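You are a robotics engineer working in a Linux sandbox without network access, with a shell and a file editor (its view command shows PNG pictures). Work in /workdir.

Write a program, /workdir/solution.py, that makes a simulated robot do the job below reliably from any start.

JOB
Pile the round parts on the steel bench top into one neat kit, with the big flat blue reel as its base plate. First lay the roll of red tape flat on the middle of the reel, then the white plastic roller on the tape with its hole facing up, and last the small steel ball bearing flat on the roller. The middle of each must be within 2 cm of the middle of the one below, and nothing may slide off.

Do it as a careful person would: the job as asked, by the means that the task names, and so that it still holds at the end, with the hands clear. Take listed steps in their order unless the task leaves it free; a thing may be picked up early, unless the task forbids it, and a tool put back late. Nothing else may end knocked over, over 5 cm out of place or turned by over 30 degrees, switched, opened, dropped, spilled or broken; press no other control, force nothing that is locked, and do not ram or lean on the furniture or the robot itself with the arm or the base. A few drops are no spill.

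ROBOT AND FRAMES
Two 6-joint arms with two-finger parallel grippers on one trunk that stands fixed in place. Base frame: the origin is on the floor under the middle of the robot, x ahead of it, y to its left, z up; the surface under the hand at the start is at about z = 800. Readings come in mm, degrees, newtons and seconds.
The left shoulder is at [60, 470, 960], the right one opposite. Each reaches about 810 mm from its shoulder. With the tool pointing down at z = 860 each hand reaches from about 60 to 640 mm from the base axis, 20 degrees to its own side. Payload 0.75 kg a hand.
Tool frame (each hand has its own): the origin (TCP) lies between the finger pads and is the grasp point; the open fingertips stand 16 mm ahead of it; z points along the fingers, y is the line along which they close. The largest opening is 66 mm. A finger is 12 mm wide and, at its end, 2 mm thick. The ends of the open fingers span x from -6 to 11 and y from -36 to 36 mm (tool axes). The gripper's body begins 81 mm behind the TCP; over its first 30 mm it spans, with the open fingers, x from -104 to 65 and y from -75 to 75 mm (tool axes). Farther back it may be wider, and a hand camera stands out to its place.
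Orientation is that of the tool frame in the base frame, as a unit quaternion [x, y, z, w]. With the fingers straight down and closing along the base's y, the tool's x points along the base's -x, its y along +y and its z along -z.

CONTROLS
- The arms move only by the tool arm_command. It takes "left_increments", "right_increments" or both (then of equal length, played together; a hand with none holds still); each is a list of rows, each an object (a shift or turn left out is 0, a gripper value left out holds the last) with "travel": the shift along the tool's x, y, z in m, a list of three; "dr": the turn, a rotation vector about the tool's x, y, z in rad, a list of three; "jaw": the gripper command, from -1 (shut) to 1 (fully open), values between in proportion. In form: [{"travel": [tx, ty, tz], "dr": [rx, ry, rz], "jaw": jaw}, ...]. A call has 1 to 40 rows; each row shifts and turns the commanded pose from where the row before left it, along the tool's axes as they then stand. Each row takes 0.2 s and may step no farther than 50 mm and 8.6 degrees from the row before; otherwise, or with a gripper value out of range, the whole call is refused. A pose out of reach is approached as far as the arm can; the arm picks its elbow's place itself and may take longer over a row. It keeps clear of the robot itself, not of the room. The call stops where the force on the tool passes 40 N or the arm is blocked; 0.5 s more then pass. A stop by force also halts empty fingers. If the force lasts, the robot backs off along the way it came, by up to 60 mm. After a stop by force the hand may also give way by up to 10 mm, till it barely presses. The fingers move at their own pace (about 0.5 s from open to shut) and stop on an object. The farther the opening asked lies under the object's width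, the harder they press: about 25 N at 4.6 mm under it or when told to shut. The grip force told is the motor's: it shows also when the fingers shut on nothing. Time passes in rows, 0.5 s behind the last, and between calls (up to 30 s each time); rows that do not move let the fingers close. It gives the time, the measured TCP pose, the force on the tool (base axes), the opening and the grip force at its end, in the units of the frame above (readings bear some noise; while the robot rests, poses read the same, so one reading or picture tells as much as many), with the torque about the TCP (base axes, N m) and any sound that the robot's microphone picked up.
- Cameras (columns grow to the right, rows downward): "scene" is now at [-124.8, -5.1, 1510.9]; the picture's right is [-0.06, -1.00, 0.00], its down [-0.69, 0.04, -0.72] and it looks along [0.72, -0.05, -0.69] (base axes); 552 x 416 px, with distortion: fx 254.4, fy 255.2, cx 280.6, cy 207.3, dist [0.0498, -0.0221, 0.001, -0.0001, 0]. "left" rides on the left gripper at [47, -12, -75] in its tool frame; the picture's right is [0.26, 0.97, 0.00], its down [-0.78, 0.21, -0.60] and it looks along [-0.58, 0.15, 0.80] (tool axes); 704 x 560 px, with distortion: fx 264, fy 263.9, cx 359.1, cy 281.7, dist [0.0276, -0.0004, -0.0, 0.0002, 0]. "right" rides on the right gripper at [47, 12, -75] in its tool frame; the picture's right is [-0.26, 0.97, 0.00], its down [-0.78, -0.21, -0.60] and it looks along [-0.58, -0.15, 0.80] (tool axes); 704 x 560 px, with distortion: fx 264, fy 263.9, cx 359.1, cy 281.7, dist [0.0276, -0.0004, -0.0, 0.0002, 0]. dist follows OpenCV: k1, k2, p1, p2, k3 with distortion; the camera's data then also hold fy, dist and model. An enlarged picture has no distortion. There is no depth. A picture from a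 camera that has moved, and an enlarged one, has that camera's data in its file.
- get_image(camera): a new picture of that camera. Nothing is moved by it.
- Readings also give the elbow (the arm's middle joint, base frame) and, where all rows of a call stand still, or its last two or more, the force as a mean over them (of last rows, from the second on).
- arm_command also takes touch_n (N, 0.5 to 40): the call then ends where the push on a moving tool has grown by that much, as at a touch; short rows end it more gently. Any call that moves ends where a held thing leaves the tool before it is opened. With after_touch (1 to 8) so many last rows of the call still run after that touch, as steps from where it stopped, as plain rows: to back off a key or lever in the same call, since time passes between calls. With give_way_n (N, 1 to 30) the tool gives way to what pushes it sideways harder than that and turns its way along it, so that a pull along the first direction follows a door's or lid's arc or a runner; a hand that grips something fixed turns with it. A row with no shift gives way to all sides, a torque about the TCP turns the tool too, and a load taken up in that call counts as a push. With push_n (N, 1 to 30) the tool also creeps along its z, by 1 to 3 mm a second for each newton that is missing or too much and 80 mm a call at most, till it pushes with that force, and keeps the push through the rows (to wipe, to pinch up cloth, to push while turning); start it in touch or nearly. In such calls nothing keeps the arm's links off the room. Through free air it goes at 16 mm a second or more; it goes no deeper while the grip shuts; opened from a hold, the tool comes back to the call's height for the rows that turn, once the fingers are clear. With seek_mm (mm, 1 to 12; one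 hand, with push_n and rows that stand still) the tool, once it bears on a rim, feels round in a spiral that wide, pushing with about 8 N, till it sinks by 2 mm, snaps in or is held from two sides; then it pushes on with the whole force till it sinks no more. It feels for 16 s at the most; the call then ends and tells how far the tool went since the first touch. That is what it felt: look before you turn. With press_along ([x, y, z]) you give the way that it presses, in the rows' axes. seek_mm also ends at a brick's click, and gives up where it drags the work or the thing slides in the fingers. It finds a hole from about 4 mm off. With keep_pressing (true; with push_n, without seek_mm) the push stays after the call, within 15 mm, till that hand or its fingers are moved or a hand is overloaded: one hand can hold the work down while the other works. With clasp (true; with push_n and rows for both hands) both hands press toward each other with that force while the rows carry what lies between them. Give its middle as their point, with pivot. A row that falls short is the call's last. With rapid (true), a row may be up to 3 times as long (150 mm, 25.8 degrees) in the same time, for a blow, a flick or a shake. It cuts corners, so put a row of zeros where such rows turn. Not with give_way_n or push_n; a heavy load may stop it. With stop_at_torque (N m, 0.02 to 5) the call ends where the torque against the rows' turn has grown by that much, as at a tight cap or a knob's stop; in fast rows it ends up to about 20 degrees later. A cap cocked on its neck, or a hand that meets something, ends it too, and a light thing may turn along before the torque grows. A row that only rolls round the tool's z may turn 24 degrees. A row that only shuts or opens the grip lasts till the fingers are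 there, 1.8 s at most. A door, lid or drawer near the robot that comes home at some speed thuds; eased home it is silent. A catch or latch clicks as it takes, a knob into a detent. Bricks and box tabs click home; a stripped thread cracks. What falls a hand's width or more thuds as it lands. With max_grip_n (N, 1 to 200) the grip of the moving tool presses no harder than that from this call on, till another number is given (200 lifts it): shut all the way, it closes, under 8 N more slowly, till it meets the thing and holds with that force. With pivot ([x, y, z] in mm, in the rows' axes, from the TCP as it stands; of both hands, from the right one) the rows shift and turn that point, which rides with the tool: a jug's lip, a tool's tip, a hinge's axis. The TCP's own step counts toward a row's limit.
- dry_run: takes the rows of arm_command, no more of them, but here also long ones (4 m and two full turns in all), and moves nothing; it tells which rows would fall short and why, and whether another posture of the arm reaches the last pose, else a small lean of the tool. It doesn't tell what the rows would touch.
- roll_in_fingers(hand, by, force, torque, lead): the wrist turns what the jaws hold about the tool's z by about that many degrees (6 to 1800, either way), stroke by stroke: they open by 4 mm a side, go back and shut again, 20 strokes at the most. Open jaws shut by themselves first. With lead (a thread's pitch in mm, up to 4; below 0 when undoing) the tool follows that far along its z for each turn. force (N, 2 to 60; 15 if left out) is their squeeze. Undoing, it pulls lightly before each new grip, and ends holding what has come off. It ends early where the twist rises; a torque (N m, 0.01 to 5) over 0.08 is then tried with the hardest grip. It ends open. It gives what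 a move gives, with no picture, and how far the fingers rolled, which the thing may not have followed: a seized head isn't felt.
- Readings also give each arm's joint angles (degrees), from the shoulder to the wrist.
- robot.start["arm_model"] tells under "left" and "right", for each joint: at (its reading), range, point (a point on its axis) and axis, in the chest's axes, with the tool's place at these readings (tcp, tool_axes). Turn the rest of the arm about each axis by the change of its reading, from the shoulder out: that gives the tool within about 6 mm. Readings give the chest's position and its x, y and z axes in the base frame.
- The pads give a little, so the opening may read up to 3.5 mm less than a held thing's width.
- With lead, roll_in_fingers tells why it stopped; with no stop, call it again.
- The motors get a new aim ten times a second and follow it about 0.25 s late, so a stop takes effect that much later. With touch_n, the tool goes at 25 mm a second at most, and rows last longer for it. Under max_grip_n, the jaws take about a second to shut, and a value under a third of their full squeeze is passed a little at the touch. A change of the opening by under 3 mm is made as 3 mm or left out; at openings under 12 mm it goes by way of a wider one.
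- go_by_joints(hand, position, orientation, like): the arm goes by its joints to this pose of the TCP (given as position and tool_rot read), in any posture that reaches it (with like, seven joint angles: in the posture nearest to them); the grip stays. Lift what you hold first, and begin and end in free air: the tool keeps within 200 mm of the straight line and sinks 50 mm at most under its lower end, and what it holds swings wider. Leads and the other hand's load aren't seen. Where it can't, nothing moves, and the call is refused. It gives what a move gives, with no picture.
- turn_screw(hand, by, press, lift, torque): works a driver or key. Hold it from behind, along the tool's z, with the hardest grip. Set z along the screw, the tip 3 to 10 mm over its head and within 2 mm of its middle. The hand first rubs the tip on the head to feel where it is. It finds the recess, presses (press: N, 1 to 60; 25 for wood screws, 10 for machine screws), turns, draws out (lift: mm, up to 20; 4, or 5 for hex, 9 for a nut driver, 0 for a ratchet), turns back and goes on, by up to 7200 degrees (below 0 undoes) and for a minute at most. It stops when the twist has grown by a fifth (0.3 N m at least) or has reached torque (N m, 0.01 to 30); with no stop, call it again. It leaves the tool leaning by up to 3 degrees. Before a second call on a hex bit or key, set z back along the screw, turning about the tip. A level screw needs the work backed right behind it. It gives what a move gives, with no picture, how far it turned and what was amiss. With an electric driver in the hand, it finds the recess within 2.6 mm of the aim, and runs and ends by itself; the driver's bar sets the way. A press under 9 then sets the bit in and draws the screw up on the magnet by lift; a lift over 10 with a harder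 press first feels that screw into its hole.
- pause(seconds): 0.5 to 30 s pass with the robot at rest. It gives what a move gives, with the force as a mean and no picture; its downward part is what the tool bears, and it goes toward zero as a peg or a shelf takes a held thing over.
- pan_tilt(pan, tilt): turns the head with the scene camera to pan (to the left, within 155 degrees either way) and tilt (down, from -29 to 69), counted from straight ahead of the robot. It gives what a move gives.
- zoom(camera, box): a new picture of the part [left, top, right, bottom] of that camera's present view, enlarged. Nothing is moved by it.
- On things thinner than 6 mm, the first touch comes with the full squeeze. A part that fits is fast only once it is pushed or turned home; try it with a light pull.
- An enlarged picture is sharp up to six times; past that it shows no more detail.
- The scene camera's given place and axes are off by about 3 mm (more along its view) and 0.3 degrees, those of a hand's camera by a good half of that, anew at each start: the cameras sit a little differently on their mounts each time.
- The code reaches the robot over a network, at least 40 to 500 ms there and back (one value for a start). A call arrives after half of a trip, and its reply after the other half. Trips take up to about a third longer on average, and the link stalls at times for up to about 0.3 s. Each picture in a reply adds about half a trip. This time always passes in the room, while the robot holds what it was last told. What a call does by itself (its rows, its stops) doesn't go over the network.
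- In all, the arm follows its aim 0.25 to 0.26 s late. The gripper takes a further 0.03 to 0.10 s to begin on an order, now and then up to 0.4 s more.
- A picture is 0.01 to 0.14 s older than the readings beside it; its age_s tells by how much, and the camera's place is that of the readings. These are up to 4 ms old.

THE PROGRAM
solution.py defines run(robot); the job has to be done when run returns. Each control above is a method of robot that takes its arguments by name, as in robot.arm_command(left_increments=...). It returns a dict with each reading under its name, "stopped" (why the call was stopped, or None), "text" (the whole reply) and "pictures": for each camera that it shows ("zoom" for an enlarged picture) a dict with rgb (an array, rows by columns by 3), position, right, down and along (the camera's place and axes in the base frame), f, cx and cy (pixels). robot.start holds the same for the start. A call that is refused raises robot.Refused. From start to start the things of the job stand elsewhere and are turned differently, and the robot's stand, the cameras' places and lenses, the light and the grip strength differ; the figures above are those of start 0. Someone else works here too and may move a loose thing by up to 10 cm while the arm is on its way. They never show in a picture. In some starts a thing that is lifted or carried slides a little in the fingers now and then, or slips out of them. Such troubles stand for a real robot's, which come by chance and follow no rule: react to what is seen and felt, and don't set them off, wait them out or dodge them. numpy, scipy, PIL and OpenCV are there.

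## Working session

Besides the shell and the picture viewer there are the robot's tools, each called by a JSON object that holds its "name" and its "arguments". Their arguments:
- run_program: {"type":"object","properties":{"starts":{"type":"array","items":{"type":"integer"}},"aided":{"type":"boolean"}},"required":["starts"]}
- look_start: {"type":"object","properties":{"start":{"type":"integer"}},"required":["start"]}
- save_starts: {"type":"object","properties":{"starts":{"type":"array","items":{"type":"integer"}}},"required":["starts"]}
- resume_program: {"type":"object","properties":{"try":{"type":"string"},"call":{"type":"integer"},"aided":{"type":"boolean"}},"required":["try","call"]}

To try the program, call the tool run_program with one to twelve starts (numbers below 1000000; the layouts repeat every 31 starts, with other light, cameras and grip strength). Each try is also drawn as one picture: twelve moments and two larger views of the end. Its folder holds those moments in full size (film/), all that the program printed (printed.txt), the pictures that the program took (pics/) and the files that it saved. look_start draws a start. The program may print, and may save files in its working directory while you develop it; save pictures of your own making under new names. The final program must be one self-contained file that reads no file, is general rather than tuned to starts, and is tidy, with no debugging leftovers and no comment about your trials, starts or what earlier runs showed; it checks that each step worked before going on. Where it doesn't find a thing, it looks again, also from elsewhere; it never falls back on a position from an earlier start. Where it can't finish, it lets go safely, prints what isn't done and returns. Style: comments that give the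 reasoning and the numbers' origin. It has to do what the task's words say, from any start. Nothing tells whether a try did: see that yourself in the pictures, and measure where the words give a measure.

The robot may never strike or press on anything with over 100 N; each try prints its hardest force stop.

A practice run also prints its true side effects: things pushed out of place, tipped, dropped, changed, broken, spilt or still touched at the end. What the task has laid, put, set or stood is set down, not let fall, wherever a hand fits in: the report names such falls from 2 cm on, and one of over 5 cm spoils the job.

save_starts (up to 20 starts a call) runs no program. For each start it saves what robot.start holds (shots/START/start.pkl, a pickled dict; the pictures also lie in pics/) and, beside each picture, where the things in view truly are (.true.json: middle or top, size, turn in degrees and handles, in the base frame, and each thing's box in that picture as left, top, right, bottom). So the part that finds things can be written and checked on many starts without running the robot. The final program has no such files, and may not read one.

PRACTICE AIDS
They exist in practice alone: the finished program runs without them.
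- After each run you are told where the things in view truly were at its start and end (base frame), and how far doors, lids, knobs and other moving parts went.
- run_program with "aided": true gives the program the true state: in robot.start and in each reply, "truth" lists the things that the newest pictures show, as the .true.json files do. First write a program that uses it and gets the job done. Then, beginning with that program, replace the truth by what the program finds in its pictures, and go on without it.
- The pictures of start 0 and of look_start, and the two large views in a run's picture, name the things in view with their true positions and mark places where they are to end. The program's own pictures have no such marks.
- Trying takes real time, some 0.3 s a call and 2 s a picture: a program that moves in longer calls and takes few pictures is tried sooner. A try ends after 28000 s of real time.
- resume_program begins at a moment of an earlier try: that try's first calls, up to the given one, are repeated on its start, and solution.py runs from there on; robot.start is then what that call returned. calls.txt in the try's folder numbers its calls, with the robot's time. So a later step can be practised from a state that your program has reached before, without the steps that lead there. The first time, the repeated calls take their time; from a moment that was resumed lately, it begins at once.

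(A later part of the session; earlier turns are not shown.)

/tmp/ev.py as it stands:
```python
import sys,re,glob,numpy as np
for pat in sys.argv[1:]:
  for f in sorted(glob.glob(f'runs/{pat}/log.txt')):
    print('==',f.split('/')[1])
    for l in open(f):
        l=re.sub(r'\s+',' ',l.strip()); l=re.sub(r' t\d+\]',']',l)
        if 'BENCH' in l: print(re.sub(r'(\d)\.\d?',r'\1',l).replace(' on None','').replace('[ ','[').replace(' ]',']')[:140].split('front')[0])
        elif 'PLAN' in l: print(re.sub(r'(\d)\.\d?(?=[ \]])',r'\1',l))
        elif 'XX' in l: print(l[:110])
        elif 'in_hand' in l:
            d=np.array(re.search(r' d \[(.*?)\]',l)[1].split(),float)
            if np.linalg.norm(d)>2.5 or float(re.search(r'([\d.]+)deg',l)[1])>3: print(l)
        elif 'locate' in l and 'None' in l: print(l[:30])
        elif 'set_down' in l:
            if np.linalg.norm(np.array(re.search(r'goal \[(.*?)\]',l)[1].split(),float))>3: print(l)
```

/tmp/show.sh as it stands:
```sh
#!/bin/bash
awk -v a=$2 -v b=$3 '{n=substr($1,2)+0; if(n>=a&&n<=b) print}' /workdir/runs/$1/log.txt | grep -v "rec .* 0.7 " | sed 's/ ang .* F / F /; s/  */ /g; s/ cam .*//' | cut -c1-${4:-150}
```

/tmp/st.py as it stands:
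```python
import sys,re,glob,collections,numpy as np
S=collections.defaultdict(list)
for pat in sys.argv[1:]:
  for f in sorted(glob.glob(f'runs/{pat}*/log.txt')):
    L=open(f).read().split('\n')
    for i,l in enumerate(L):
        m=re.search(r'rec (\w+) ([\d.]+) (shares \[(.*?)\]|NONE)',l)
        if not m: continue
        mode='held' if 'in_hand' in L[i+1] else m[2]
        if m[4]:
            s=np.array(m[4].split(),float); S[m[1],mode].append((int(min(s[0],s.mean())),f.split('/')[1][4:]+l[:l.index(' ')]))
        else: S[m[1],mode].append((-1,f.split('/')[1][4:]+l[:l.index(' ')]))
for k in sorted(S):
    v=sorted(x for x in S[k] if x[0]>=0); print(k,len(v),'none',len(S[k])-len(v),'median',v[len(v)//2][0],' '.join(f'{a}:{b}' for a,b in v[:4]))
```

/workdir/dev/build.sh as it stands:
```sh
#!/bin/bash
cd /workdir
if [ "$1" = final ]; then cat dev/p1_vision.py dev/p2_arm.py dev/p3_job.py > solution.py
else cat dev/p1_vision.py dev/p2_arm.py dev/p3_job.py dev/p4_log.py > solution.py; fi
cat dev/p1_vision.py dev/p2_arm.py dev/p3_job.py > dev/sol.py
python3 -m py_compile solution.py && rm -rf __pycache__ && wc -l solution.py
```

```bash
cd /workdir; python3 /tmp/ev.py '018_*' | cut -c1-140; grep -h "0.65" runs/018_*/log.txt | grep " rec " | sed 's/  */ /g' | grep -v NONE
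```

```text
== 018_start24
[7] BENCH 
[31] XX look_for found tape [ 650.3 -365.1 819. ]
[46] XX look_for found reel [515.2 -88.8 812. ]
[46] PLAN right tape cost 18 tilt 46 yaws -60 -40 reel [515 -88 812 ]
[77] BENCH reel [517 -96 812]; tape [520 -98 831] on reel; 
[92] XX look_for found roller [401.9 80.6 830. ]
[92] PLAN right roller cost 1 tilt 34 yaws 0 0 tape [520 -98 831 ]
[123] BENCH reel [518 -96 812]; tape [520 -98 831] on reel; roller [519 -100 861] on tape; 
[147] XX look_for found bearing [ 319.5 -252.8 812. ]
[147] PLAN right bearing cost 0 tilt 22 yaws 0 0 roller [ 519 -100 861 ]
[151] locate bearing None d No
[151] XX pick the bearing is no longer where it was
[159] BENCH reel [518 -96 812]; tape [520 -98 831] on reel; roller [519 -100 861] on tape; bearing [373 -325 812]; 
[159] PLAN right bearing cost 0 tilt 22 yaws 0 0 roller [ 519 -100 861 ]
[192] BENCH reel [518 -96 812]; tape [520 -98 831] on reel; roller [518 -100 861] on tape; bearing [518 -97 873] on roller; 
== 018_start29
[7] BENCH 
[31] XX look_for found tape [ 692.8 -240.2 819. ]
[46] XX look_for found reel [437.6 -59.6 812. ]
[46] PLAN right tape cost 28 tilt 46 yaws -25 -60 reel [437 -59 812 ]
[58] XX follow the right arm stopped in row 13 (right hand): the held thing left the tool; the commanded pose 
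[68] BENCH reel [427 -66 812]; tape [523 -183 819]; 
[68] PLAN right tape cost 0 tilt 22 yaws 0 0 reel [427 -66 812 ]
[72] locate tape None d None t
[72] XX pick the tape is no longer where it was
[81] BENCH reel [427 -66 812]; tape [460 -209 819]; 
[81] PLAN right tape cost 0 tilt 22 yaws -12 0 reel [427 -66 812 ]
[104] set_down: off goal [-2.1 -1.5 -1.6]
[113] BENCH reel [427 -66 812]; tape [425 -67 831] on reel; 
[124] XX look_for found roller [468.1 134.5 830. ]
[124] PLAN left roller cost 8 tilt 38 yaws -60 0 tape [425 -67 831 ]
[156] BENCH reel [426 -66 812]; tape [425 -67 831] on reel; roller [426 -70 861] on tape; 
[180] XX look_for found bearing [ 460.2 -347.7 812. ]
[180] PLAN right bearing cost 6 tilt 28 yaws -25 0 roller [426 -70 861 ]
[212] BENCH reel [426 -66 812]; tape [425 -67 831] on reel; roller [426 -70 861] on tape; bearing [424 -70 873] on roller; 
== 018_start3
[7] BENCH 
[31] XX look_for found tape [ 552. -291.7 819. ]
[46] XX look_for found reel [511.5 -18.3 812. ]
[46] PLAN right tape cost 20 tilt 42 yaws 60 0 reel [511 -18 812 ]
[77] BENCH reel [516 -22 812]; tape [515 -22 831] on reel; 
[92] XX look_for found roller [471.2 150.4 830. ]
[92] PLAN left roller cost 3 tilt 38 yaws -25 0 tape [515 -22 831 ]
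[104] XX follow the left arm stopped in row 6 (left hand): the held thing left the tool; the commanded pose is
[114] BENCH reel [516 -22 812]; tape [515 -22 831] on reel; roller [493 134 830]; 
[114] PLAN left roller cost 7 tilt 38 yaws -25 12 tape [515 -22 831 ]
[145] BENCH reel [516 -23 812]; tape [515 -22 831] on reel; roller [517 -20 861] on tape; 
[169] XX look_for found bearing [ 500.5 -269.5 812. ]
[169] PLAN right bearing cost 15 tilt 38 yaws -40 0 roller [517 -20 861 ]
[200] BENCH reel [516 -22 812]; tape [515 -22 831] on reel; roller [516 -21 861] on tape; bearing [516 -20 873] on roller; 
[29 t40] rec tape 0.65 shares [100. 100. 90.] [ 628.6 -361.5 799.1] 4.0deg
[43 t61] rec reel 0.65 shares [ 82. 100.] [520.9 -98.5 816.7] 1.4deg
[89 t134] rec roller 0.65 shares [100. 100. 71. 90.] [406. 73.9 831.1] 1.6deg
[145 t221] rec bearing 0.65 shares [ 74. 100. 100. 65.] [ 321.2 -251.7 813.9] 0.7deg
[29 t30] rec tape 0.65 shares [100. 100. 86.] [ 668.8 -250.6 818.9] 1.5deg
[43 t46] rec reel 0.65 shares [56. 78.] [432.8 -70.2 822.6] 3.3deg
[121 t142] rec roller 0.65 shares [100. 39. 86. 100.] [466.9 123.7 841.3] 3.4deg
[178 t215] rec bearing 0.65 shares [100. 100. 100. 89.] [ 455.7 -346.9 812.9] 0.7deg
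[29 t31] rec tape 0.65 shares [100. 99. 100.] [ 562.9 -288.3 818.5] 1.0deg
[43 t48] rec reel 0.65 shares [ 94. 100.] [522.2 -26.7 821.6] 2.5deg
[89 t108] rec roller 0.65 shares [100. 46. 83. 78.] [482.7 143.9 834.7] 2.9deg
[167 t208] rec bearing 0.65 shares [100. 86. 100. 62.] [ 475.9 -277.7 813.1] 3.0deg
```

```bash
cd /workdir; dev/build.sh
```

```text
1137 solution.py
```

{"name": "run_program", "arguments": {"starts": [113,114,115,116,117,118,119,120,121,122,123,124], "aided": false}}

```text
start 113: the program ran to its end; ended at 151 s after 100 calls; force stops 0; side effects: none; picture: runs/019_start113/film.png
truly, at the start (base frame, mm): insulating tape middle [557.0, -331.0, 809.0], turned 89.0 degrees; component reel middle [436.0, 7.0, 806.0], turned 72.0 degrees; idler roller middle [375.0, 204.0, 815.0], turned 37.0 degrees; ball bearing middle [364.0, -220.0, 806.0], turned 156.0 degrees; open paste jar middle [460.0, 438.0, 833.0], turned -90.0 degrees; bars drawer middle [479.0, -250.0, 633.0], slid to 0.0 (shut 0.0, open 363.0); solder bar middle [373.0, -159.0, 612.0], turned -87.0 degrees; solder bar middle [371.0, -340.0, 612.0], turned -88.0 degrees
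truly, at the end (base frame, mm): insulating tape middle [435.0, 6.0, 821.0], turned 113.0 degrees; component reel middle [436.0, 7.0, 806.0], turned 72.0 degrees; idler roller middle [435.0, 6.0, 846.0], turned 25.0 degrees; ball bearing middle [435.0, 6.0, 867.0], turned 169.0 degrees; open paste jar middle [460.0, 438.0, 833.0], turned -90.0 degrees; lid middle [450.0, 678.0, 868.0], turned -80.0 degrees; solder paste jar middle [450.0, 678.0, 836.0], turned -80.0 degrees; paste stencil middle [449.0, -695.0, 810.0], turned 90.0 degrees; lid middle [420.0, 798.0, 868.0], turned -105.0 degrees; solder paste jar middle [420.0, 798.0, 836.0], turned -105.0 degrees; viscometer power switch middle [646.0, 530.0, 846.0], turned to 0.0 degrees (shut 0.0, open 90.0); paste spatula middle [370.0, 645.0, 613.0], turned -96.0 degrees; spatulas drawer middle [479.0, 650.0, 633.0], slid to 0.0 (shut 0.0, open 363.0); viscometer spindle middle [740.0, 530.0, 1047.0], turned to 0.0 degrees (shut 0.0, open 360.0); solder bar middle [371.0, -340.0, 612.0], turned -88.0 degrees; paste stencil middle [750.0, -571.0, 1040.0], turned -90.0 degrees
truly, parts that move: bars drawer slides from 0 (shut) to 363 (open) mm: 0 at the start, 0 to 0 on the way, 0 at the end; viscometer power switch turns from 0 (shut) to 90 (open) degrees: 0 at the start, 0 to 0 on the way, 0 at the end; viscometer spindle turns from 0 (shut) to 360 (open) degrees: 0 at the start, 0 to 0 on the way, 0 at the end; spatulas drawer slides from 0 (shut) to 363 (open) mm: 0 at the start, 0 to 0 on the way, 0 at the end; tension gauge power switch turns from 0 (shut) to 90 (open) degrees: 0 at the start, 0 to 0 on the way, 0 at the end
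The kit is complete.

start 114: the program ran to its end; ended at 128 s after 105 calls; force stops 0; side effects: none; picture: runs/019_start114/film.png
truly, at the start (base frame, mm): insulating tape middle [456.0, -367.0, 809.0], turned 57.0 degrees; component reel middle [522.0, -148.0, 806.0], turned -150.0 degrees; idler roller middle [461.0, 79.0, 815.0], turned 163.0 degrees; ball bearing middle [376.0, -409.0, 806.0], turned -100.0 degrees; open paste jar middle [460.0, 340.0, 833.0], turned -90.0 degrees; solder bar middle [373.0, -159.0, 612.0], turned -87.0 degrees; bars drawer middle [479.0, -250.0, 633.0], slid to 0.0 (shut 0.0, open 363.0)
truly, at the end (base frame, mm): insulating tape middle [521.0, -150.0, 821.0], turned 76.0 degrees; component reel middle [522.0, -148.0, 806.0], turned -151.0 degrees; idler roller middle [529.0, -149.0, 846.0], turned 118.0 degrees; ball bearing middle [527.0, -152.0, 867.0], turned -63.0 degrees; lid middle [450.0, 580.0, 868.0], turned -80.0 degrees; solder paste jar middle [450.0, 580.0, 836.0], turned -80.0 degrees; lid middle [420.0, 700.0, 868.0], turned -105.0 degrees; solder paste jar middle [420.0, 700.0, 836.0], turned -105.0 degrees; open paste jar middle [460.0, 340.0, 833.0], turned -90.0 degrees; paste stencil middle [449.0, -695.0, 810.0], turned 90.0 degrees; viscometer power switch middle [646.0, 530.0, 846.0], turned to 0.0 degrees (shut 0.0, open 90.0); paste spatula middle [370.0, 645.0, 613.0], turned -96.0 degrees; viscometer spindle middle [740.0, 530.0, 1047.0], turned to 0.0 degrees (shut 0.0, open 360.0); solder bar middle [371.0, -340.0, 612.0], turned -88.0 degrees; spatulas drawer middle [479.0, 650.0, 633.0], slid to 0.0 (shut 0.0, open 363.0); paste stencil middle [750.0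, -571.0, 1040.0], turned -90.0 degrees
truly, parts that move: bars drawer slides from 0 (shut) to 363 (open) mm: 0 at the start, 0 to 0 on the way, 0 at the end; viscometer power switch turns from 0 (shut) to 90 (open) degrees: 0 at the start, 0 to 0 on the way, 0 at the end; viscometer spindle turns from 0 (shut) to 360 (open) degrees: 0 at the start, 0 to 0 on the way, 0 at the end; spatulas drawer slides from 0 (shut) to 363 (open) mm: 0 at the start, 0 to 0 on the way, 0 at the end; tension gauge power switch turns from 0 (shut) to 90 (open) degrees: 0 at the start, 0 to 0 on the way, 0 at the end
The kit is complete.

start 115: the program ran to its end; ended at 139 s after 105 calls; force stops 0; side effects: none; picture: runs/019_start115/film.png
truly, at the start (base frame, mm): insulating tape middle [491.0, -284.0, 809.0], turned -5.0 degrees; component reel middle [610.0, -109.0, 806.0], turned -132.0 degrees; idler roller middle [413.0, 145.0, 815.0], turned 59.0 degrees; ball bearing middle [392.0, -279.0, 806.0], turned 96.0 degrees; open paste jar middle [460.0, 376.0, 833.0], turned -90.0 degrees
truly, at the end (base frame, mm): insulating tape middle [611.0, -105.0, 821.0], turned 45.0 degrees; component reel middle [610.0, -109.0, 806.0], turned -132.0 degrees; idler roller middle [609.0, -107.0, 846.0], turned 34.0 degrees; ball bearing middle [611.0, -106.0, 867.0], turned 60.0 degrees; lid middle [450.0, 616.0, 868.0], turned -80.0 degrees; solder paste jar middle [450.0, 616.0, 836.0], turned -80.0 degrees; open paste jar middle [460.0, 376.0, 833.0], turned -90.0 degrees; lid middle [420.0, 736.0, 868.0], turned -105.0 degrees; solder paste jar middle [420.0, 736.0, 836.0], turned -105.0 degrees; paste stencil middle [449.0, -795.0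, 810.0], turned 90.0 degrees; viscometer power switch middle [646.0, 430.0, 846.0], turned to 0.0 degrees (shut 0.0, open 90.0); solder bar middle [371.0, -440.0, 612.0], turned -88.0 degrees; paste spatula middle [370.0, 545.0, 613.0], turned -96.0 degrees; spatulas drawer middle [479.0, 550.0, 633.0], slid to 0.0 (shut 0.0, open 363.0); bars drawer middle [479.0, -350.0, 633.0], slid to 0.0 (shut 0.0, open 363.0); viscometer spindle middle [740.0, 430.0, 1047.0], turned to 0.0 degrees (shut 0.0, open 360.0)
truly, parts that move: viscometer power switch turns from 0 (shut) to 90 (open) degrees: 0 at the start, 0 to 0 on the way, 0 at the end; paste mixer start button slides from 0 (shut) to 4 (open) mm: -0 at the start, -0 to -0 on the way, -0 at the end; spatulas drawer slides from 0 (shut) to 363 (open) mm: 0 at the start, 0 to 0 on the way, 0 at the end; viscometer spindle turns from 0 (shut) to 360 (open) degrees: 0 at the start, 0 to 0 on the way, 0 at the end; bars drawer slides from 0 (shut) to 363 (open) mm: 0 at the start, 0 to 0 on the way, 0 at the end; tension gauge power switch turns from 0 (shut) to 90 (open) degrees: 0 at the start, 0 to 0 on the way, 0 at the end
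The kit is complete.

start 116: the program ran to its end; ended at 159 s after 102 calls; force stops 0; side effects: none; picture: runs/019_start116/film.png
truly, at the start (base frame, mm): insulating tape middle [471.0, -209.0, 809.0], turned 52.0 degrees; component reel middle [524.0, -7.0, 806.0], turned 177.0 degrees; idler roller middle [340.0, 178.0, 815.0], turned -90.0 degrees; ball bearing middle [333.0, -65.0, 806.0], turned 156.0 degrees; open paste jar middle [460.0, 447.0, 833.0], turned -90.0 degrees
truly, at the end (base frame, mm): insulating tape middle [526.0, -7.0, 821.0], turned 39.0 degrees; component reel middle [524.0, -7.0, 806.0], turned 177.0 degrees; idler roller middle [525.0, -4.0, 846.0], turned -49.0 degrees; ball bearing middle [525.0, -3.0, 867.0], turned 119.0 degrees; open paste jar middle [460.0, 447.0, 833.0], turned -90.0 degrees; lid middle [450.0, 687.0, 868.0], turned -80.0 degrees; solder paste jar middle [450.0, 687.0, 836.0], turned -80.0 degrees; paste stencil middle [449.0, -745.0, 810.0], turned 90.0 degrees; lid middle [420.0, 807.0, 868.0], turned -105.0 degrees; viscometer power switch middle [646.0, 480.0, 846.0], turned to 0.0 degrees (shut 0.0, open 90.0); solder paste jar middle [420.0, 807.0, 836.0], turned -105.0 degrees; paste spatula middle [370.0, 595.0, 613.0], turned -96.0 degrees; solder bar middle [371.0, -390.0, 612.0], turned -88.0 degrees; spatulas drawer middle [479.0, 600.0, 633.0], slid to 0.0 (shut 0.0, open 363.0); viscometer spindle middle [740.0, 480.0, 1047.0], turned to 0.0 degrees (shut 0.0, open 360.0); paste stencil middle [750.0, -621.0, 1040.0], turned -90.0 degrees
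truly, parts that move: viscometer power switch turns from 0 (shut) to 90 (open) degrees: 0 at the start, 0 to 0 on the way, 0 at the end; spatulas drawer slides from 0 (shut) to 363 (open) mm: 0 at the start, 0 to 0 on the way, 0 at the end; viscometer spindle turns from 0 (shut) to 360 (open) degrees: 0 at the start, 0 to 0 on the way, 0 at the end; bars drawer slides from 0 (shut) to 363 (open) mm: 0 at the start, 0 to 0 on the way, 0 at the end; tension gauge power switch turns from 0 (shut) to 90 (open) degrees: 0 at the start, 0 to 0 on the way, 0 at the end
The kit is complete.

start 117: the program ran to its end; ended at 128 s after 102 calls; force stops 0; side effects: none; picture: runs/019_start117/film.png
truly, at the start (base frame, mm): insulating tape middle [630.0, -353.0, 809.0], turned -44.0 degrees; component reel middle [510.0, -97.0, 806.0], turned -126.0 degrees; idler roller middle [403.0, 77.0, 815.0], turned 70.0 degrees; ball bearing middle [318.0, -252.0, 806.0], turned -17.0 degrees; open paste jar middle [460.0, 372.0, 833.0], turned -90.0 degrees; bars drawer middle [479.0, -300.0, 633.0], slid to 0.0 (shut 0.0, open 363.0); paste stencil middle [750.0, -621.0, 1040.0], turned -90.0 degrees; solder bar middle [373.0, -209.0, 612.0], turned -87.0 degrees
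truly, at the end (base frame, mm): insulating tape middle [513.0, -94.0, 821.0], turned 23.0 degrees; component reel middle [510.0, -97.0, 806.0], turned -126.0 degrees; idler roller middle [514.0, -96.0, 846.0], turned 51.0 degrees; ball bearing middle [516.0, -100.0, 867.0], turned -19.0 degrees; lid middle [450.0, 612.0, 868.0], turned -80.0 degrees; solder paste jar middle [450.0, 612.0, 836.0], turned -80.0 degrees; open paste jar middle [460.0, 372.0, 833.0], turned -90.0 degrees; lid middle [420.0, 732.0, 868.0], turned -105.0 degrees; solder paste jar middle [420.0, 732.0, 836.0], turned -105.0 degrees; paste stencil middle [449.0, -745.0, 810.0], turned 90.0 degrees; viscometer power switch middle [646.0, 480.0, 846.0], turned to 0.0 degrees (shut 0.0, open 90.0); paste spatula middle [370.0, 595.0, 613.0], turned -96.0 degrees; spatulas drawer middle [479.0, 600.0, 633.0], slid to 0.0 (shut 0.0, open 363.0); solder bar middle [371.0, -390.0, 612.0], turned -88.0 degrees; viscometer spindle middle [740.0, 480.0, 1047.0], turned to 0.0 degrees (shut 0.0, open 360.0); paste stencil middle [750.0, -621.0, 1040.0], turned -90.0 degrees
truly, parts that move: bars drawer slides from 0 (shut) to 363 (open) mm: 0 at the start, 0 to 0 on the way, 0 at the end; viscometer power switch turns from 0 (shut) to 90 (open) degrees: 0 at the start, 0 to 0 on the way, 0 at the end; spatulas drawer slides from 0 (shut) to 363 (open) mm: 0 at the start, 0 to 0 on the way, 0 at the end; viscometer spindle turns from 0 (shut) to 360 (open) degrees: 0 at the start, 0 to 0 on the way, 0 at the end; paste mixer start button slides from 0 (shut) to 4 (open) mm: -0 at the start, -0 to -0 on the way, -0 at the end; tension gauge power switch turns from 0 (shut) to 90 (open) degrees: 0 at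 the start, 0 to 0 on the way, 0 at the end
The kit is complete.

start 118: the program ran to its end; ended at 137 s after 101 calls; force stops 0; side effects: none; picture: runs/019_start118/film.png
truly, at the start (base frame, mm): insulating tape middle [616.0, -276.0, 809.0], turned -56.0 degrees; component reel middle [471.0, 77.0, 806.0], turned 160.0 degrees; idler roller middle [423.0, 255.0, 815.0], turned 98.0 degrees; ball bearing middle [440.0, -147.0, 806.0], turned 81.0 degrees; bars drawer middle [529.0, -300.0, 633.0], slid to 0.0 (shut 0.0, open 363.0); solder bar middle [423.0, -209.0, 612.0], turned -87.0 degrees; solder bar middle [421.0, -390.0, 612.0], turned -88.0 degrees
truly, at the end (base frame, mm): insulating tape middle [469.0, 76.0, 821.0], turned 4.0 degrees; component reel middle [471.0, 77.0, 806.0], turned 160.0 degrees; idler roller middle [468.0, 75.0, 846.0], turned 85.0 degrees; ball bearing middle [466.0, 73.0, 867.0], turned 133.0 degrees; open paste jar middle [574.0, 480.0, 833.0], turned -90.0 degrees; lid middle [564.0, 720.0, 868.0], turned -80.0 degrees; paste stencil middle [499.0, -745.0, 810.0], turned 90.0 degrees; paste spatula middle [420.0, 595.0, 613.0], turned -96.0 degrees; viscometer power switch middle [696.0, 480.0, 846.0], turned to 0.0 degrees (shut 0.0, open 90.0); solder bar middle [421.0, -390.0, 612.0], turned -88.0 degrees; spatulas drawer middle [529.0, 600.0, 633.0], slid to 0.0 (shut 0.0, open 363.0)
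truly, parts that move: bars drawer slides from 0 (shut) to 363 (open) mm: 0 at the start, 0 to 0 on the way, 0 at the end; viscometer power switch turns from 0 (shut) to 90 (open) degrees: 0 at the start, 0 to 0 on the way, 0 at the end; spatulas drawer slides from 0 (shut) to 363 (open) mm: 0 at the start, 0 to 0 on the way, 0 at the end; tension gauge power switch turns from 0 (shut) to 90 (open) degrees: 0 at the start, 0 to 0 on the way, 0 at the end
The kit is complete.

start 119: the program ran to its end; ended at 143 s after 102 calls; force stops 0; side effects: none; picture: runs/019_start119/film.png
truly, at the start (base frame, mm): insulating tape middle [469.0, -184.0, 809.0], turned 26.0 degrees; component reel middle [539.0, -8.0, 806.0], turned -28.0 degrees; idler roller middle [340.0, 112.0, 815.0], turned 157.0 degrees; ball bearing middle [325.0, -296.0, 806.0], turned 138.0 degrees
truly, at the end (base frame, mm): insulating tape middle [541.0, -5.0, 821.0], turned 75.0 degrees; component reel middle [539.0, -8.0, 806.0], turned -28.0 degrees; idler roller middle [541.0, -5.0, 846.0], turned 136.0 degrees; ball bearing middle [543.0, -4.0, 867.0], turned -148.0 degrees; lid middle [450.0, 658.0, 868.0], turned -80.0 degrees; open paste jar middle [460.0, 418.0, 833.0], turned -90.0 degrees; solder paste jar middle [450.0, 658.0, 836.0], turned -80.0 degrees; lid middle [420.0, 778.0, 868.0], turned -105.0 degrees; paste stencil middle [449.0, -745.0, 810.0], turned 90.0 degrees; solder paste jar middle [420.0, 778.0, 836.0], turned -105.0 degrees; viscometer power switch middle [646.0, 480.0, 846.0], turned to 0.0 degrees (shut 0.0, open 90.0); paste spatula middle [369.0, 595.0, 613.0], turned -95.0 degrees; solder bar middle [372.0, -390.0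, 612.0], turned -88.0 degrees; spatulas drawer middle [479.0, 600.0, 633.0], slid to 0.0 (shut 0.0, open 363.0); viscometer spindle middle [740.0, 480.0, 1047.0], turned to 0.0 degrees (shut 0.0, open 360.0); paste stencil middle [750.0, -620.0, 1040.0], turned -90.0 degrees
truly, parts that move: viscometer power switch turns from 0 (shut) to 90 (open) degrees: 0 at the start, 0 to 0 on the way, 0 at the end; spatulas drawer slides from 0 (shut) to 363 (open) mm: 0 at the start, 0 to 0 on the way, 0 at the end; viscometer spindle turns from 0 (shut) to 360 (open) degrees: 0 at the start, 0 to 0 on the way, 0 at the end; bars drawer slides from 0 (shut) to 363 (open) mm: 0 at the start, 0 to 0 on the way, 0 at the end; tension gauge power switch turns from 0 (shut) to 90 (open) degrees: 0 at the start, 0 to 0 on the way, 0 at the end; paste mixer start button slides from 0 (shut) to 4 (open) mm: -0 at the start, -0 to -0 on the way, -0 at the end
The kit is complete.

start 120: the program ran to its end; ended at 122 s after 101 calls; force stops 0; side effects: none; picture: runs/019_start120/film.png
truly, at the start (base frame, mm): insulating tape middle [613.0, -264.0, 809.0], turned 92.0 degrees; component reel middle [365.0, -124.0, 806.0], turned 88.0 degrees; idler roller middle [350.0, 23.0, 815.0], turned -62.0 degrees; ball bearing middle [363.0, -361.0, 806.0], turned 169.0 degrees; bars drawer middle [479.0, -350.0, 633.0], slid to 0.0 (shut 0.0, open 363.0); solder bar middle [373.0, -259.0, 612.0], turned -87.0 degrees; solder bar middle [371.0, -440.0, 612.0], turned -88.0 degrees; open paste jar middle [460.0, 393.0, 833.0], turned -90.0 degrees
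truly, at the end (base frame, mm): insulating tape middle [367.0, -123.0, 821.0], turned 122.0 degrees; component reel middle [365.0, -124.0, 806.0], turned 88.0 degrees; idler roller middle [369.0, -125.0, 846.0], turned -73.0 degrees; ball bearing middle [370.0, -123.0, 867.0], turned -175.0 degrees; lid middle [450.0, 633.0, 868.0], turned -80.0 degrees; solder paste jar middle [450.0, 633.0, 836.0], turned -80.0 degrees; open paste jar middle [460.0, 393.0, 833.0], turned -90.0 degrees; lid middle [420.0, 753.0, 868.0], turned -105.0 degrees; solder paste jar middle [420.0, 753.0, 836.0], turned -105.0 degrees; paste stencil middle [449.0, -795.0, 810.0], turned 90.0 degrees; viscometer power switch middle [646.0, 430.0, 846.0], turned to 0.0 degrees (shut 0.0, open 90.0); solder bar middle [371.0, -440.0, 612.0], turned -88.0 degrees; paste spatula middle [370.0, 545.0, 613.0], turned -96.0 degrees; spatulas drawer middle [479.0, 550.0, 633.0], slid to 0.0 (shut 0.0, open 363.0); bars drawer middle [479.0, -350.0, 633.0], slid to 0.0 (shut 0.0, open 363.0); viscometer spindle middle [740.0, 430.0, 1047.0], turned to 0.0 degrees (shut 0.0, open 360.0)
truly, parts that move: bars drawer slides from 0 (shut) to 363 (open) mm: 0 at the start, 0 to 0 on the way, 0 at the end; viscometer power switch turns from 0 (shut) to 90 (open) degrees: 0 at the start, 0 to 0 on the way, 0 at the end; paste mixer start button slides from 0 (shut) to 4 (open) mm: -0 at the start, -0 to -0 on the way, -0 at the end; spatulas drawer slides from 0 (shut) to 363 (open) mm: 0 at the start, 0 to 0 on the way, 0 at the end; viscometer spindle turns from 0 (shut) to 360 (open) degrees: 0 at the start, 0 to 0 on the way, 0 at the end; tension gauge power switch turns from 0 (shut) to 90 (open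) degrees: 0 at the start, 0 to 0 on the way, 0 at the end
The kit is complete.

start 121: the program ran to its end; ended at 239 s after 151 calls; force stops 0; side effects: none; picture: runs/019_start121/film.png
truly, at the start (base frame, mm): insulating tape middle [476.0, -241.0, 809.0], turned 25.0 degrees; component reel middle [500.0, 64.0, 806.0], turned -179.0 degrees; idler roller middle [424.0, 250.0, 815.0], turned 43.0 degrees; ball bearing middle [397.0, -85.0, 806.0], turned 121.0 degrees; open paste jar middle [433.0, 530.0, 833.0], turned -90.0 degrees; solder bar middle [373.0, -159.0, 612.0], turned -87.0 degrees; bars drawer middle [479.0, -250.0, 633.0], slid to 0.0 (shut 0.0, open 363.0)
truly, at the end (base frame, mm): insulating tape middle [499.0, 62.0, 821.0], turned 105.0 degrees; component reel middle [500.0, 64.0, 806.0], turned -178.0 degrees; idler roller middle [501.0, 62.0, 846.0], turned 4.0 degrees; ball bearing middle [503.0, 61.0, 867.0], turned 167.0 degrees; open paste jar middle [433.0, 530.0, 833.0], turned -90.0 degrees; paste stencil middle [449.0, -695.0, 810.0], turned 90.0 degrees; lid middle [423.0, 770.0, 868.0], turned -80.0 degrees; solder paste jar middle [423.0, 770.0, 836.0], turned -80.0 degrees; viscometer power switch middle [646.0, 530.0, 846.0], turned to 0.0 degrees (shut 0.0, open 90.0); paste spatula middle [370.0, 645.0, 613.0], turned -96.0 degrees; lid middle [393.0, 890.0, 868.0], turned -105.0 degrees; spatulas drawer middle [479.0, 650.0, 633.0], slid to 0.0 (shut 0.0, open 363.0); viscometer spindle middle [740.0, 530.0, 1047.0], turned to 0.0 degrees (shut 0.0, open 360.0); solder paste jar middle [393.0, 890.0, 836.0], turned -105.0 degrees; solder bar middle [371.0, -340.0, 612.0], turned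 -88.0 degrees; paste stencil middle [750.0, -571.0, 1040.0], turned -90.0 degrees
truly, parts that move: bars drawer slides from 0 (shut) to 363 (open) mm: 0 at the start, 0 to 0 on the way, 0 at the end; viscometer power switch turns from 0 (shut) to 90 (open) degrees: 0 at the start, 0 to 0 on the way, 0 at the end; spatulas drawer slides from 0 (shut) to 363 (open) mm: 0 at the start, 0 to 0 on the way, 0 at the end; viscometer spindle turns from 0 (shut) to 360 (open) degrees: 0 at the start, 0 to 0 on the way, 0 at the end; tension gauge power switch turns from 0 (shut) to 90 (open) degrees: 0 at the start, 0 to 0 on the way, 0 at the end
Once more: the left arm stopped in row 5 (left hand): the held thing left the tool; the commanded pose is now the measured one.
Once more: the left arm stopped in row 5 (left hand): the held thing left the tool; the commanded pose is now the measured one.
The kit is complete.

start 122: the program ran to its end; ended at 146 s after 115 calls; force stops 0; side effects: none; picture: runs/019_start122/film.png
truly, at the start (base frame, mm): insulating tape middle [670.0, -271.0, 809.0], turned 143.0 degrees; component reel middle [426.0, -67.0, 806.0], turned -60.0 degrees; idler roller middle [457.0, 131.0, 815.0], turned -114.0 degrees; ball bearing middle [457.0, -353.0, 806.0], turned 68.0 degrees; solder bar middle [423.0, -209.0, 612.0], turned -87.0 degrees; open paste jar middle [510.0, 412.0, 833.0], turned -90.0 degrees
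truly, at the end (base frame, mm): insulating tape middle [425.0, -68.0, 821.0], turned 174.0 degrees; component reel middle [426.0, -67.0, 806.0], turned -60.0 degrees; idler roller middle [428.0, -70.0, 846.0], turned -129.0 degrees; ball bearing middle [426.0, -71.0, 867.0], turned 108.0 degrees; open paste jar middle [510.0, 412.0, 833.0], turned -90.0 degrees; solder paste jar middle [500.0, 652.0, 836.0], turned -80.0 degrees; lid middle [470.0, 772.0, 868.0], turned -105.0 degrees; solder paste jar middle [470.0, 772.0, 836.0], turned -105.0 degrees; paste stencil middle [499.0, -745.0, 810.0], turned 90.0 degrees; paste spatula middle [420.0, 595.0, 613.0], turned -96.0 degrees; viscometer power switch middle [696.0, 480.0, 846.0], turned to 0.0 degrees (shut 0.0, open 90.0); solder bar middle [421.0, -390.0, 612.0], turned -88.0 degrees; spatulas drawer middle [529.0, 600.0, 633.0], slid to 0.0 (shut 0.0, open 363.0)
truly, parts that move: viscometer power switch turns from 0 (shut) to 90 (open) degrees: 0 at the start, 0 to 0 on the way, 0 at the end; spatulas drawer slides from 0 (shut) to 363 (open) mm: 0 at the start, 0 to 0 on the way, 0 at the end; bars drawer slides from 0 (shut) to 363 (open) mm: 0 at the start, 0 to 0 on the way, 0 at the end; tension gauge power switch turns from 0 (shut) to 90 (open) degrees: 0 at the start, 0 to 0 on the way, 0 at the end
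Once more: the bearing is no longer where it was.
The kit is complete.

start 123: the program ran to its end; ended at 224 s after 162 calls; force stops 0; side effects: none; picture: runs/019_start123/film.png
truly, at the start (base frame, mm): insulating tape middle [439.0, -252.0, 809.0], turned -123.0 degrees; component reel middle [512.0, 96.0, 806.0], turned 143.0 degrees; idler roller middle [547.0, 303.0, 815.0], turned -166.0 degrees; ball bearing middle [449.0, -146.0, 806.0], turned -125.0 degrees; open paste jar middle [508.0, 480.0, 833.0], turned -90.0 degrees; viscometer power switch middle [646.0, 480.0, 846.0], turned to 0.0 degrees (shut 0.0, open 90.0); solder bar middle [373.0, -209.0, 612.0], turned -87.0 degrees
truly, at the end (base frame, mm): insulating tape middle [515.0, 94.0, 821.0], turned -81.0 degrees; component reel middle [512.0, 96.0, 806.0], turned 143.0 degrees; idler roller middle [515.0, 93.0, 846.0], turned 172.0 degrees; ball bearing middle [517.0, 93.0, 867.0], turned -94.0 degrees; open paste jar middle [508.0, 480.0, 833.0], turned -90.0 degrees; lid middle [498.0, 720.0, 868.0], turned -80.0 degrees; solder paste jar middle [498.0, 720.0, 836.0], turned -80.0 degrees; paste stencil middle [449.0, -745.0, 810.0], turned 90.0 degrees; viscometer power switch middle [646.0, 480.0, 846.0], turned to 0.0 degrees (shut 0.0, open 90.0); lid middle [468.0, 840.0, 868.0], turned -105.0 degrees; paste spatula middle [370.0, 595.0, 613.0], turned -96.0 degrees; solder paste jar middle [468.0, 840.0, 836.0], turned -105.0 degrees; solder bar middle [371.0, -390.0, 612.0], turned -88.0 degrees; spatulas drawer middle [479.0, 600.0, 633.0], slid to 0.0 (shut 0.0, open 363.0); viscometer spindle middle [740.0, 480.0, 1047.0], turned to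 0.0 degrees (shut 0.0, open 360.0); bars drawer middle [479.0, -300.0, 633.0], slid to 0.0 (shut 0.0, open 363.0)
truly, parts that move: viscometer power switch turns from 0 (shut) to 90 (open) degrees: 0 at the start, 0 to 0 on the way, 0 at the end; spatulas drawer slides from 0 (shut) to 363 (open) mm: 0 at the start, 0 to 0 on the way, 0 at the end; viscometer spindle turns from 0 (shut) to 360 (open) degrees: 0 at the start, 0 to 0 on the way, 0 at the end; bars drawer slides from 0 (shut) to 363 (open) mm: 0 at the start, 0 to 0 on the way, 0 at the end; paste mixer start button slides from 0 (shut) to 4 (open) mm: -0 at the start, -0 to -0 on the way, -0 at the end; tension gauge power switch turns from 0 (shut) to 90 (open) degrees: 0 at the start, 0 to 0 on the way, 0 at the end; viscometer head slides from 0 (shut) to 56 (open) mm: 0 at the start, 0 to 0 on the way, 0 at the end
The kit is complete.

start 124: the program ran to its end; ended at 187 s after 132 calls; force stops 0; side effects: none; picture: runs/019_start124/film.png
truly, at the start (base frame, mm): insulating tape middle [579.0, -221.0, 809.0], turned -83.0 degrees; component reel middle [596.0, 42.0, 806.0], turned 46.0 degrees; idler roller middle [460.0, 242.0, 815.0], turned 120.0 degrees; ball bearing middle [334.0, -167.0, 806.0], turned 147.0 degrees; paste stencil middle [449.0, -745.0, 810.0], turned 90.0 degrees; open paste jar middle [460.0, 436.0, 833.0], turned -90.0 degrees
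truly, at the end (base frame, mm): insulating tape middle [593.0, 43.0, 821.0], turned -35.0 degrees; component reel middle [596.0, 42.0, 806.0], turned 46.0 degrees; idler roller middle [598.0, 41.0, 846.0], turned 68.0 degrees; ball bearing middle [596.0, 40.0, 867.0], turned 175.0 degrees; open paste jar middle [460.0, 436.0, 833.0], turned -90.0 degrees; lid middle [450.0, 676.0, 868.0], turned -80.0 degrees; solder paste jar middle [450.0, 676.0, 836.0], turned -80.0 degrees; paste stencil middle [449.0, -745.0, 810.0], turned 90.0 degrees; lid middle [420.0, 796.0, 868.0], turned -105.0 degrees; solder paste jar middle [420.0, 796.0, 836.0], turned -105.0 degrees; viscometer power switch middle [646.0, 480.0, 846.0], turned to 0.0 degrees (shut 0.0, open 90.0); paste spatula middle [370.0, 595.0, 613.0], turned -96.0 degrees; spatulas drawer middle [479.0, 600.0, 633.0], slid to 0.0 (shut 0.0, open 363.0); solder bar middle [371.0, -390.0, 612.0], turned -88.0 degrees; viscometer spindle middle [740.0, 480.0, 1047.0], turned to 0.0 degrees (shut 0.0, open 360.0); paste stencil middle [750.0, -621.0, 1040.0], turned -90.0 degrees
truly, parts that move: viscometer power switch turns from 0 (shut) to 90 (open) degrees: 0 at the start, 0 to 0 on the way, 0 at the end; spatulas drawer slides from 0 (shut) to 363 (open) mm: 0 at the start, 0 to 0 on the way, 0 at the end; viscometer spindle turns from 0 (shut) to 360 (open) degrees: 0 at the start, 0 to 0 on the way, 0 at the end; bars drawer slides from 0 (shut) to 363 (open) mm: 0 at the start, 0 to 0 on the way, 0 at the end; tension gauge power switch turns from 0 (shut) to 90 (open) degrees: 0 at the start, 0 to 0 on the way, 0 at the end
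The kit is complete.
```

```bash
cd /workdir; python3 /tmp/ev.py '019_*' | grep -v "BENCH" | cut -c1-130 | grep -v "cost [0-9] "; python3 /tmp/st.py 019 | head -30
```

```text
== 019_start113
== 019_start114
== 019_start115
[48] locate roller None d None
[96] set_down: off goal [-2. -2.4 -0.9]
== 019_start116
== 019_start117
== 019_start118
[82] in_hand [ 7.6 -0.3 11.3] [-61. 0. -79.] d [2. 1.1 1.2] 4.7deg
== 019_start119
== 019_start120
== 019_start121
[53] in_hand [ 8.3 -0.3 14.4] [-37. 0. -93.] d [ 8.2 0. 16.8] 0.5deg
[54] XX follow the left arm stopped in row 5 (left hand): the held thing left the tool; the commanded pose is 
[109] XX follow the left arm stopped in row 5 (left hand): the held thing left the tool; the commanded pose is
== 019_start122
[74] locate bearing None d Non
[74] XX pick the bearing is no longer where it was
== 019_start123
== 019_start124
[7] PLAN right tape cost 11 tilt 22 yaws 0 0 None [380 -90 800]
('bearing', '0.58') 14 none 1 median 94 88:start124[103 91:start119[75 92:start118[73 92:start120[74
('bearing', '0.6') 28 none 0 median 94 87:start124[107 91:start116[78 91:start119[77 91:start124[105
('bearing', '0.7') 54 none 0 median 95 87:start117[102 87:start119[102 89:start115[105 89:start119[39
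('bearing', 'held') 25 none 0 median 96 82:start113[82 82:start114[86 83:start120[83 83:start122[98
('reel', '0.58') 12 none 0 median 72 60:start115[20 69:start116[20 69:start120[20 69:start123[50
('reel', '0.7') 54 none 0 median 53 39:start122[70 40:start122[83 41:start114[105 41:start114[73
('roller', '0.58') 25 none 0 median 90 71:start124[71 78:start120[42 84:start118[42 84:start118[82
('roller', '0.6') 29 none 1 median 85 68:start116[46 73:start115[50 74:start119[47 76:start113[46
('roller', '0.7') 42 none 12 median 92 77:start117[38 77:start117[7 78:start122[83 82:start122[70
('roller', 'held') 25 none 0 median 87 77:start115[55 80:start118[51 81:start123[81 82:start117[51
('tape', '0.58') 27 none 0 median 99 88:start124[80 92:start114[54 92:start116[51 93:start117[51
('tape', '0.6') 29 none 0 median 99 91:start118[15 93:start119[15 93:start124[44 95:start118[13
('tape', '0.7') 27 none 27 median 100 90:start123[37 95:start123[7 97:start119[7 99:start122[39
('tape', 'held') 26 none 0 median 95 85:start113[20 86:start120[20 87:start117[22 88:start120[22
```

```bash
cd /workdir; /tmp/show.sh 019_start114 46 68 170 | grep -v " rec "
```

```text
[46 t58] r go [435. 70. 864.] err [ 0.4 -0.2 1. ] F [-22. -2. 2.] q [ 71. -11. 23.] bias [-0.1 0.3 0.5 0.7 -0.1] w 66.1
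[47 t58] locate roller [450.6 91.4 830. ] d [0.6 0.7] tcp-top [-26. -0.2 34.1] lean [-3.3 1.1 1.4] rise -0.8
[48 t60] r go [441. 78. 833.] err [ 0.2 -0.6 0.1] F [-20. 0. 5.] q [ 68. -11. 20.] bias [ 0. 0.3 0.5 0.1 -0.1] w 66.1
[49 t60] locate roller [450.5 90.9 830. ] d [-0.1 -0.5] tcp-top [-15.9 -0.4 1.6] lean [-3.3 1. 1.3] rise -1.0
[50 t62] r go [450. 90. 828.] err [-0.5 0.8 0.1] F [-25. -1. 3.] q [ 63. -10. 23.] bias [ 0. 0.2 0.6 -0.1 -0.2] w 66.1
[51 t63] jaw 0 58.9 [448.6 90.1 828. ]
[52 t65] r go [449. 90. 852.] err [ 0.7 0.5 -3.7] F [ 3. -0. -10.] q [ 62. -10. 26.] bias [ 0. 0.5 0.4 -0.4 -0.2] w 58.9
[53 t68] r go [491. -75. 885.] err [-1.3 -0.4 -0.5] F [20. 3. -7.] q [ 88. -50. 34.] bias [-0. 0.4 0.7 0.2 -0.4] w 58.9
[54 t68] in_hand [-3.9 0.1 -0.6] [-67. 1. -74.] d [-0.6 1.1 0.4] 0.6deg
[54 t68] locate tape [ 519.8 -132.7 831. ] d [9.3 6. ] tcp-top [ 9.2 62.8 49.4] lean [-2.4 1.9 0.4] rise -4.1
[55 t71] r go [ 517. -133. 886.] err [-0.6 0.5 0.3] F [18. 5. -5.] q [ 94. -55. 31.] bias [-0.1 0.4 0.8 0.6 -0.2] w 58.9
[56 t71] in_hand [-3.7 0.1 -0.7] [-67. 1. -74.] d [ 0.2 0.1 -0.1] 0.0deg
[57 t72] r go [ 518. -133. 874.] err [ 1. -0.1 0.4] F [2. 2. 5.] q [ 94. -57. 29.] bias [-0.2 0.5 0.5 0.5 -0. ] w 58.9
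[64 t79] jaw 67.6 66.1 [ 517.7 -134.3 859.7]
[64 t79] set_down: off goal [ 0.1 -1.1 -2.4]
[65 t81] r go [ 510. -136. 900.] err [-1. 0.1 1.2] F [17. 1. -7.] q [ 96. -52. 30.] bias [-0.1 0.3 0.7 0.5 -0.3] w 66.1
[66 t82] r go [ 502. -141. 944.] err [0.7 0.8 0.8] F [ -2. -1. -10.] q [ 95. -44. 35.] bias [-0.1 0.3 0.6 -0.1 -0.3] w 66.1
[67 t83] jaw 66.0 66.1 [ 502.1 -140.6 945.9]
[68 t86] r go [ 302. -293. 964.] err [ 0.8 -1.3 1. ] F [12. 1. 1.] q [129. -3. 52.] bias [-0.1 0.3 0.6 -0.1 -0.3] w 66.1
```

```bash
cd /workdir; python3 /tmp/ev.py 019_start121 | cut -c1-150; /tmp/show.sh 019_start121 49 58 170; /tmp/show.sh 019_start121 105 111 170
```

```text
== 019_start121
[7] BENCH reel [509 60 812]; tape [483 -248 819]; roller [433 248 830]; bearing [403 -89 812]; 
[7] PLAN right tape cost 8 tilt 46 yaws -60 0 reel [509 60 812 ]
[38] BENCH reel [509 60 812]; tape [509 59 831] on reel; roller [433 248 830]; bearing [403 -89 812]; 
[38] PLAN left roller cost 0 tilt 22 yaws 0 0 tape [509 59 831 ]
[53] in_hand [ 8.3 -0.3 14.4] [-37. 0. -93.] d [ 8.2 0. 16.8] 0.5deg
[54] XX follow the left arm stopped in row 5 (left hand): the held thing left the tool; the commanded pose is 
[64] BENCH reel [509 60 812]; tape [508 58 831] on reel; roller [559 106 850] on reel LEAN [24 21 95]; bearing [403 -89 812]; 
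[64] PLAN left roller cost 1 tilt 28 yaws 0 -25 tape [508 58 831 ]
[98] BENCH reel [509 60 812]; tape [508 58 831] on reel; roller [510 58 861] on tape; bearing [403 -89 812]; 
[98] PLAN left bearing cost 1 tilt 34 yaws 0 0 roller [510 58 861 ]
[109] XX follow the left arm stopped in row 5 (left hand): the held thing left the tool; the commanded pose is
[119] BENCH reel [509 60 812]; tape [508 58 831] on reel; roller [510 58 861] on tape; bearing [402 -89 812]; 
[119] PLAN left bearing cost 2 tilt 34 yaws 0 25 roller [510 58 861 ]
[151] BENCH reel [509 60 812]; tape [508 58 831] on reel; roller [508 58 861] on tape; bearing [512 57 873] on roller; 
[49 t78] l go [424. 245. 832.] err [ 0.1 -1.3 0.4] F [-12. -1. 2.] q [122. 2. 18.] bias [-0. 0.3 0.2 0.5 0.2] w 65.9
[50 t80] jaw 0 58.5 [423.9 245.4 832.4]
[51 t82] l go [424. 245. 856.] err [-1.2 -0.2 -3.6] F [ 1. 1. -13.] q [120. 1. 22.] bias [-0. 0.6 0.2 0.5 0.2] w 58.5
[52 t85] l go [541. 107. 889.] err [-0.6 2.3 -0.5] F [-20. 1. -1.] q [69. 0. 48.] bias [-0.1 0.5 0.3 0.1 0.1] w 58.5
[53 t85] rec roller 0.6 shares [100. 67. 90. 100.] [540.2 110. 867.9] 0.1deg
[53 t85] in_hand [ 8.3 -0.3 14.4] [-37. 0. -93.] d [ 8.2 0. 16.8] 0.5deg
[53 t85] rec tape 0.58 shares [100. 100. 94.] [496.6 57.3 832. ] 0.4deg
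[53 t85] locate tape [496.9 57.6 831. ] d [-2.5 1.4] tcp-top [-2.2 68.3 52.8] lean [-0.6 3.2 0.2] rise -5.1
[54 t88] !! arm_command stopped in row 5 (left hand): the held thing left the tool; the commanded pose is now the measured one
[54 t88] XX follow the left arm stopped in row 5 (left hand): the held thing left the tool; the commanded pose is now the measured one
[55 t90] jaw 67.6 65.5 [522.5 81.8 898.7]
[56 t92] l go [516. 87. 939.] err [ 1.2 -0.2 14.1] F [ 4. -0. -7.] q [67. 0. 53.] bias [-0.1 -0.3 0.4 0.1 -0.2] w 65.5
[57 t93] l go [517. 86. 953.] err [ 0.4 -0.2 8.1] F [-21. -2. -3.] q [65. 1. 56.] bias [-0.1 -0.8 0.6 0.1 -0.5] w 65.5
[58 t94] jaw 66.0 65.5 [517.4 85.5 960.8]
[105 t168] l go [383. -76. 834.] err [ 0.2 -0.1 0.5] F [-18. -0. 4.] q [75. 1. 24.] bias [ 0. 0.2 0.3 0.1 -0.1] w 65.9
[106 t168] rec bearing 0.6 shares [100. 100. 100. 86.] [392.2 -91.9 812.5] 0.1deg
[106 t168] locate bearing [392.2 -91.9 812. ] d [-0.5 -0.5] tcp-top [-18.4 0.5 15.3] lean [-0.3 3.2 0.3] rise -7.2
[107 t170] l go [390. -89. 829.] err [-1.5 1.2 -0.5] F [-20. 1. 3.] q [70. -0. 26.] bias [ 0. 0.1 0.7 -0.6 -0.3] w 65.9
[108 t172] jaw 0 39.0 [389.4 -88.4 829.1]
[109 t174] !! arm_command stopped in row 5 (left hand): the held thing left the tool; the commanded pose is now the measured one
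[109 t174] XX follow the left arm stopped in row 5 (left hand): the held thing left the tool; the commanded pose is now the measured one
[110 t176] jaw 48.0 47.6 [389.3 -88.1 850. ]
[111 t178] l go [385. -81. 890.] err [ 3.8 -1.7 14. ] F [23. -1. -5.] q [69. 2. 34.] bias [ 0. -0.4 -0.1 0.3 -0.2] w 47.6
```

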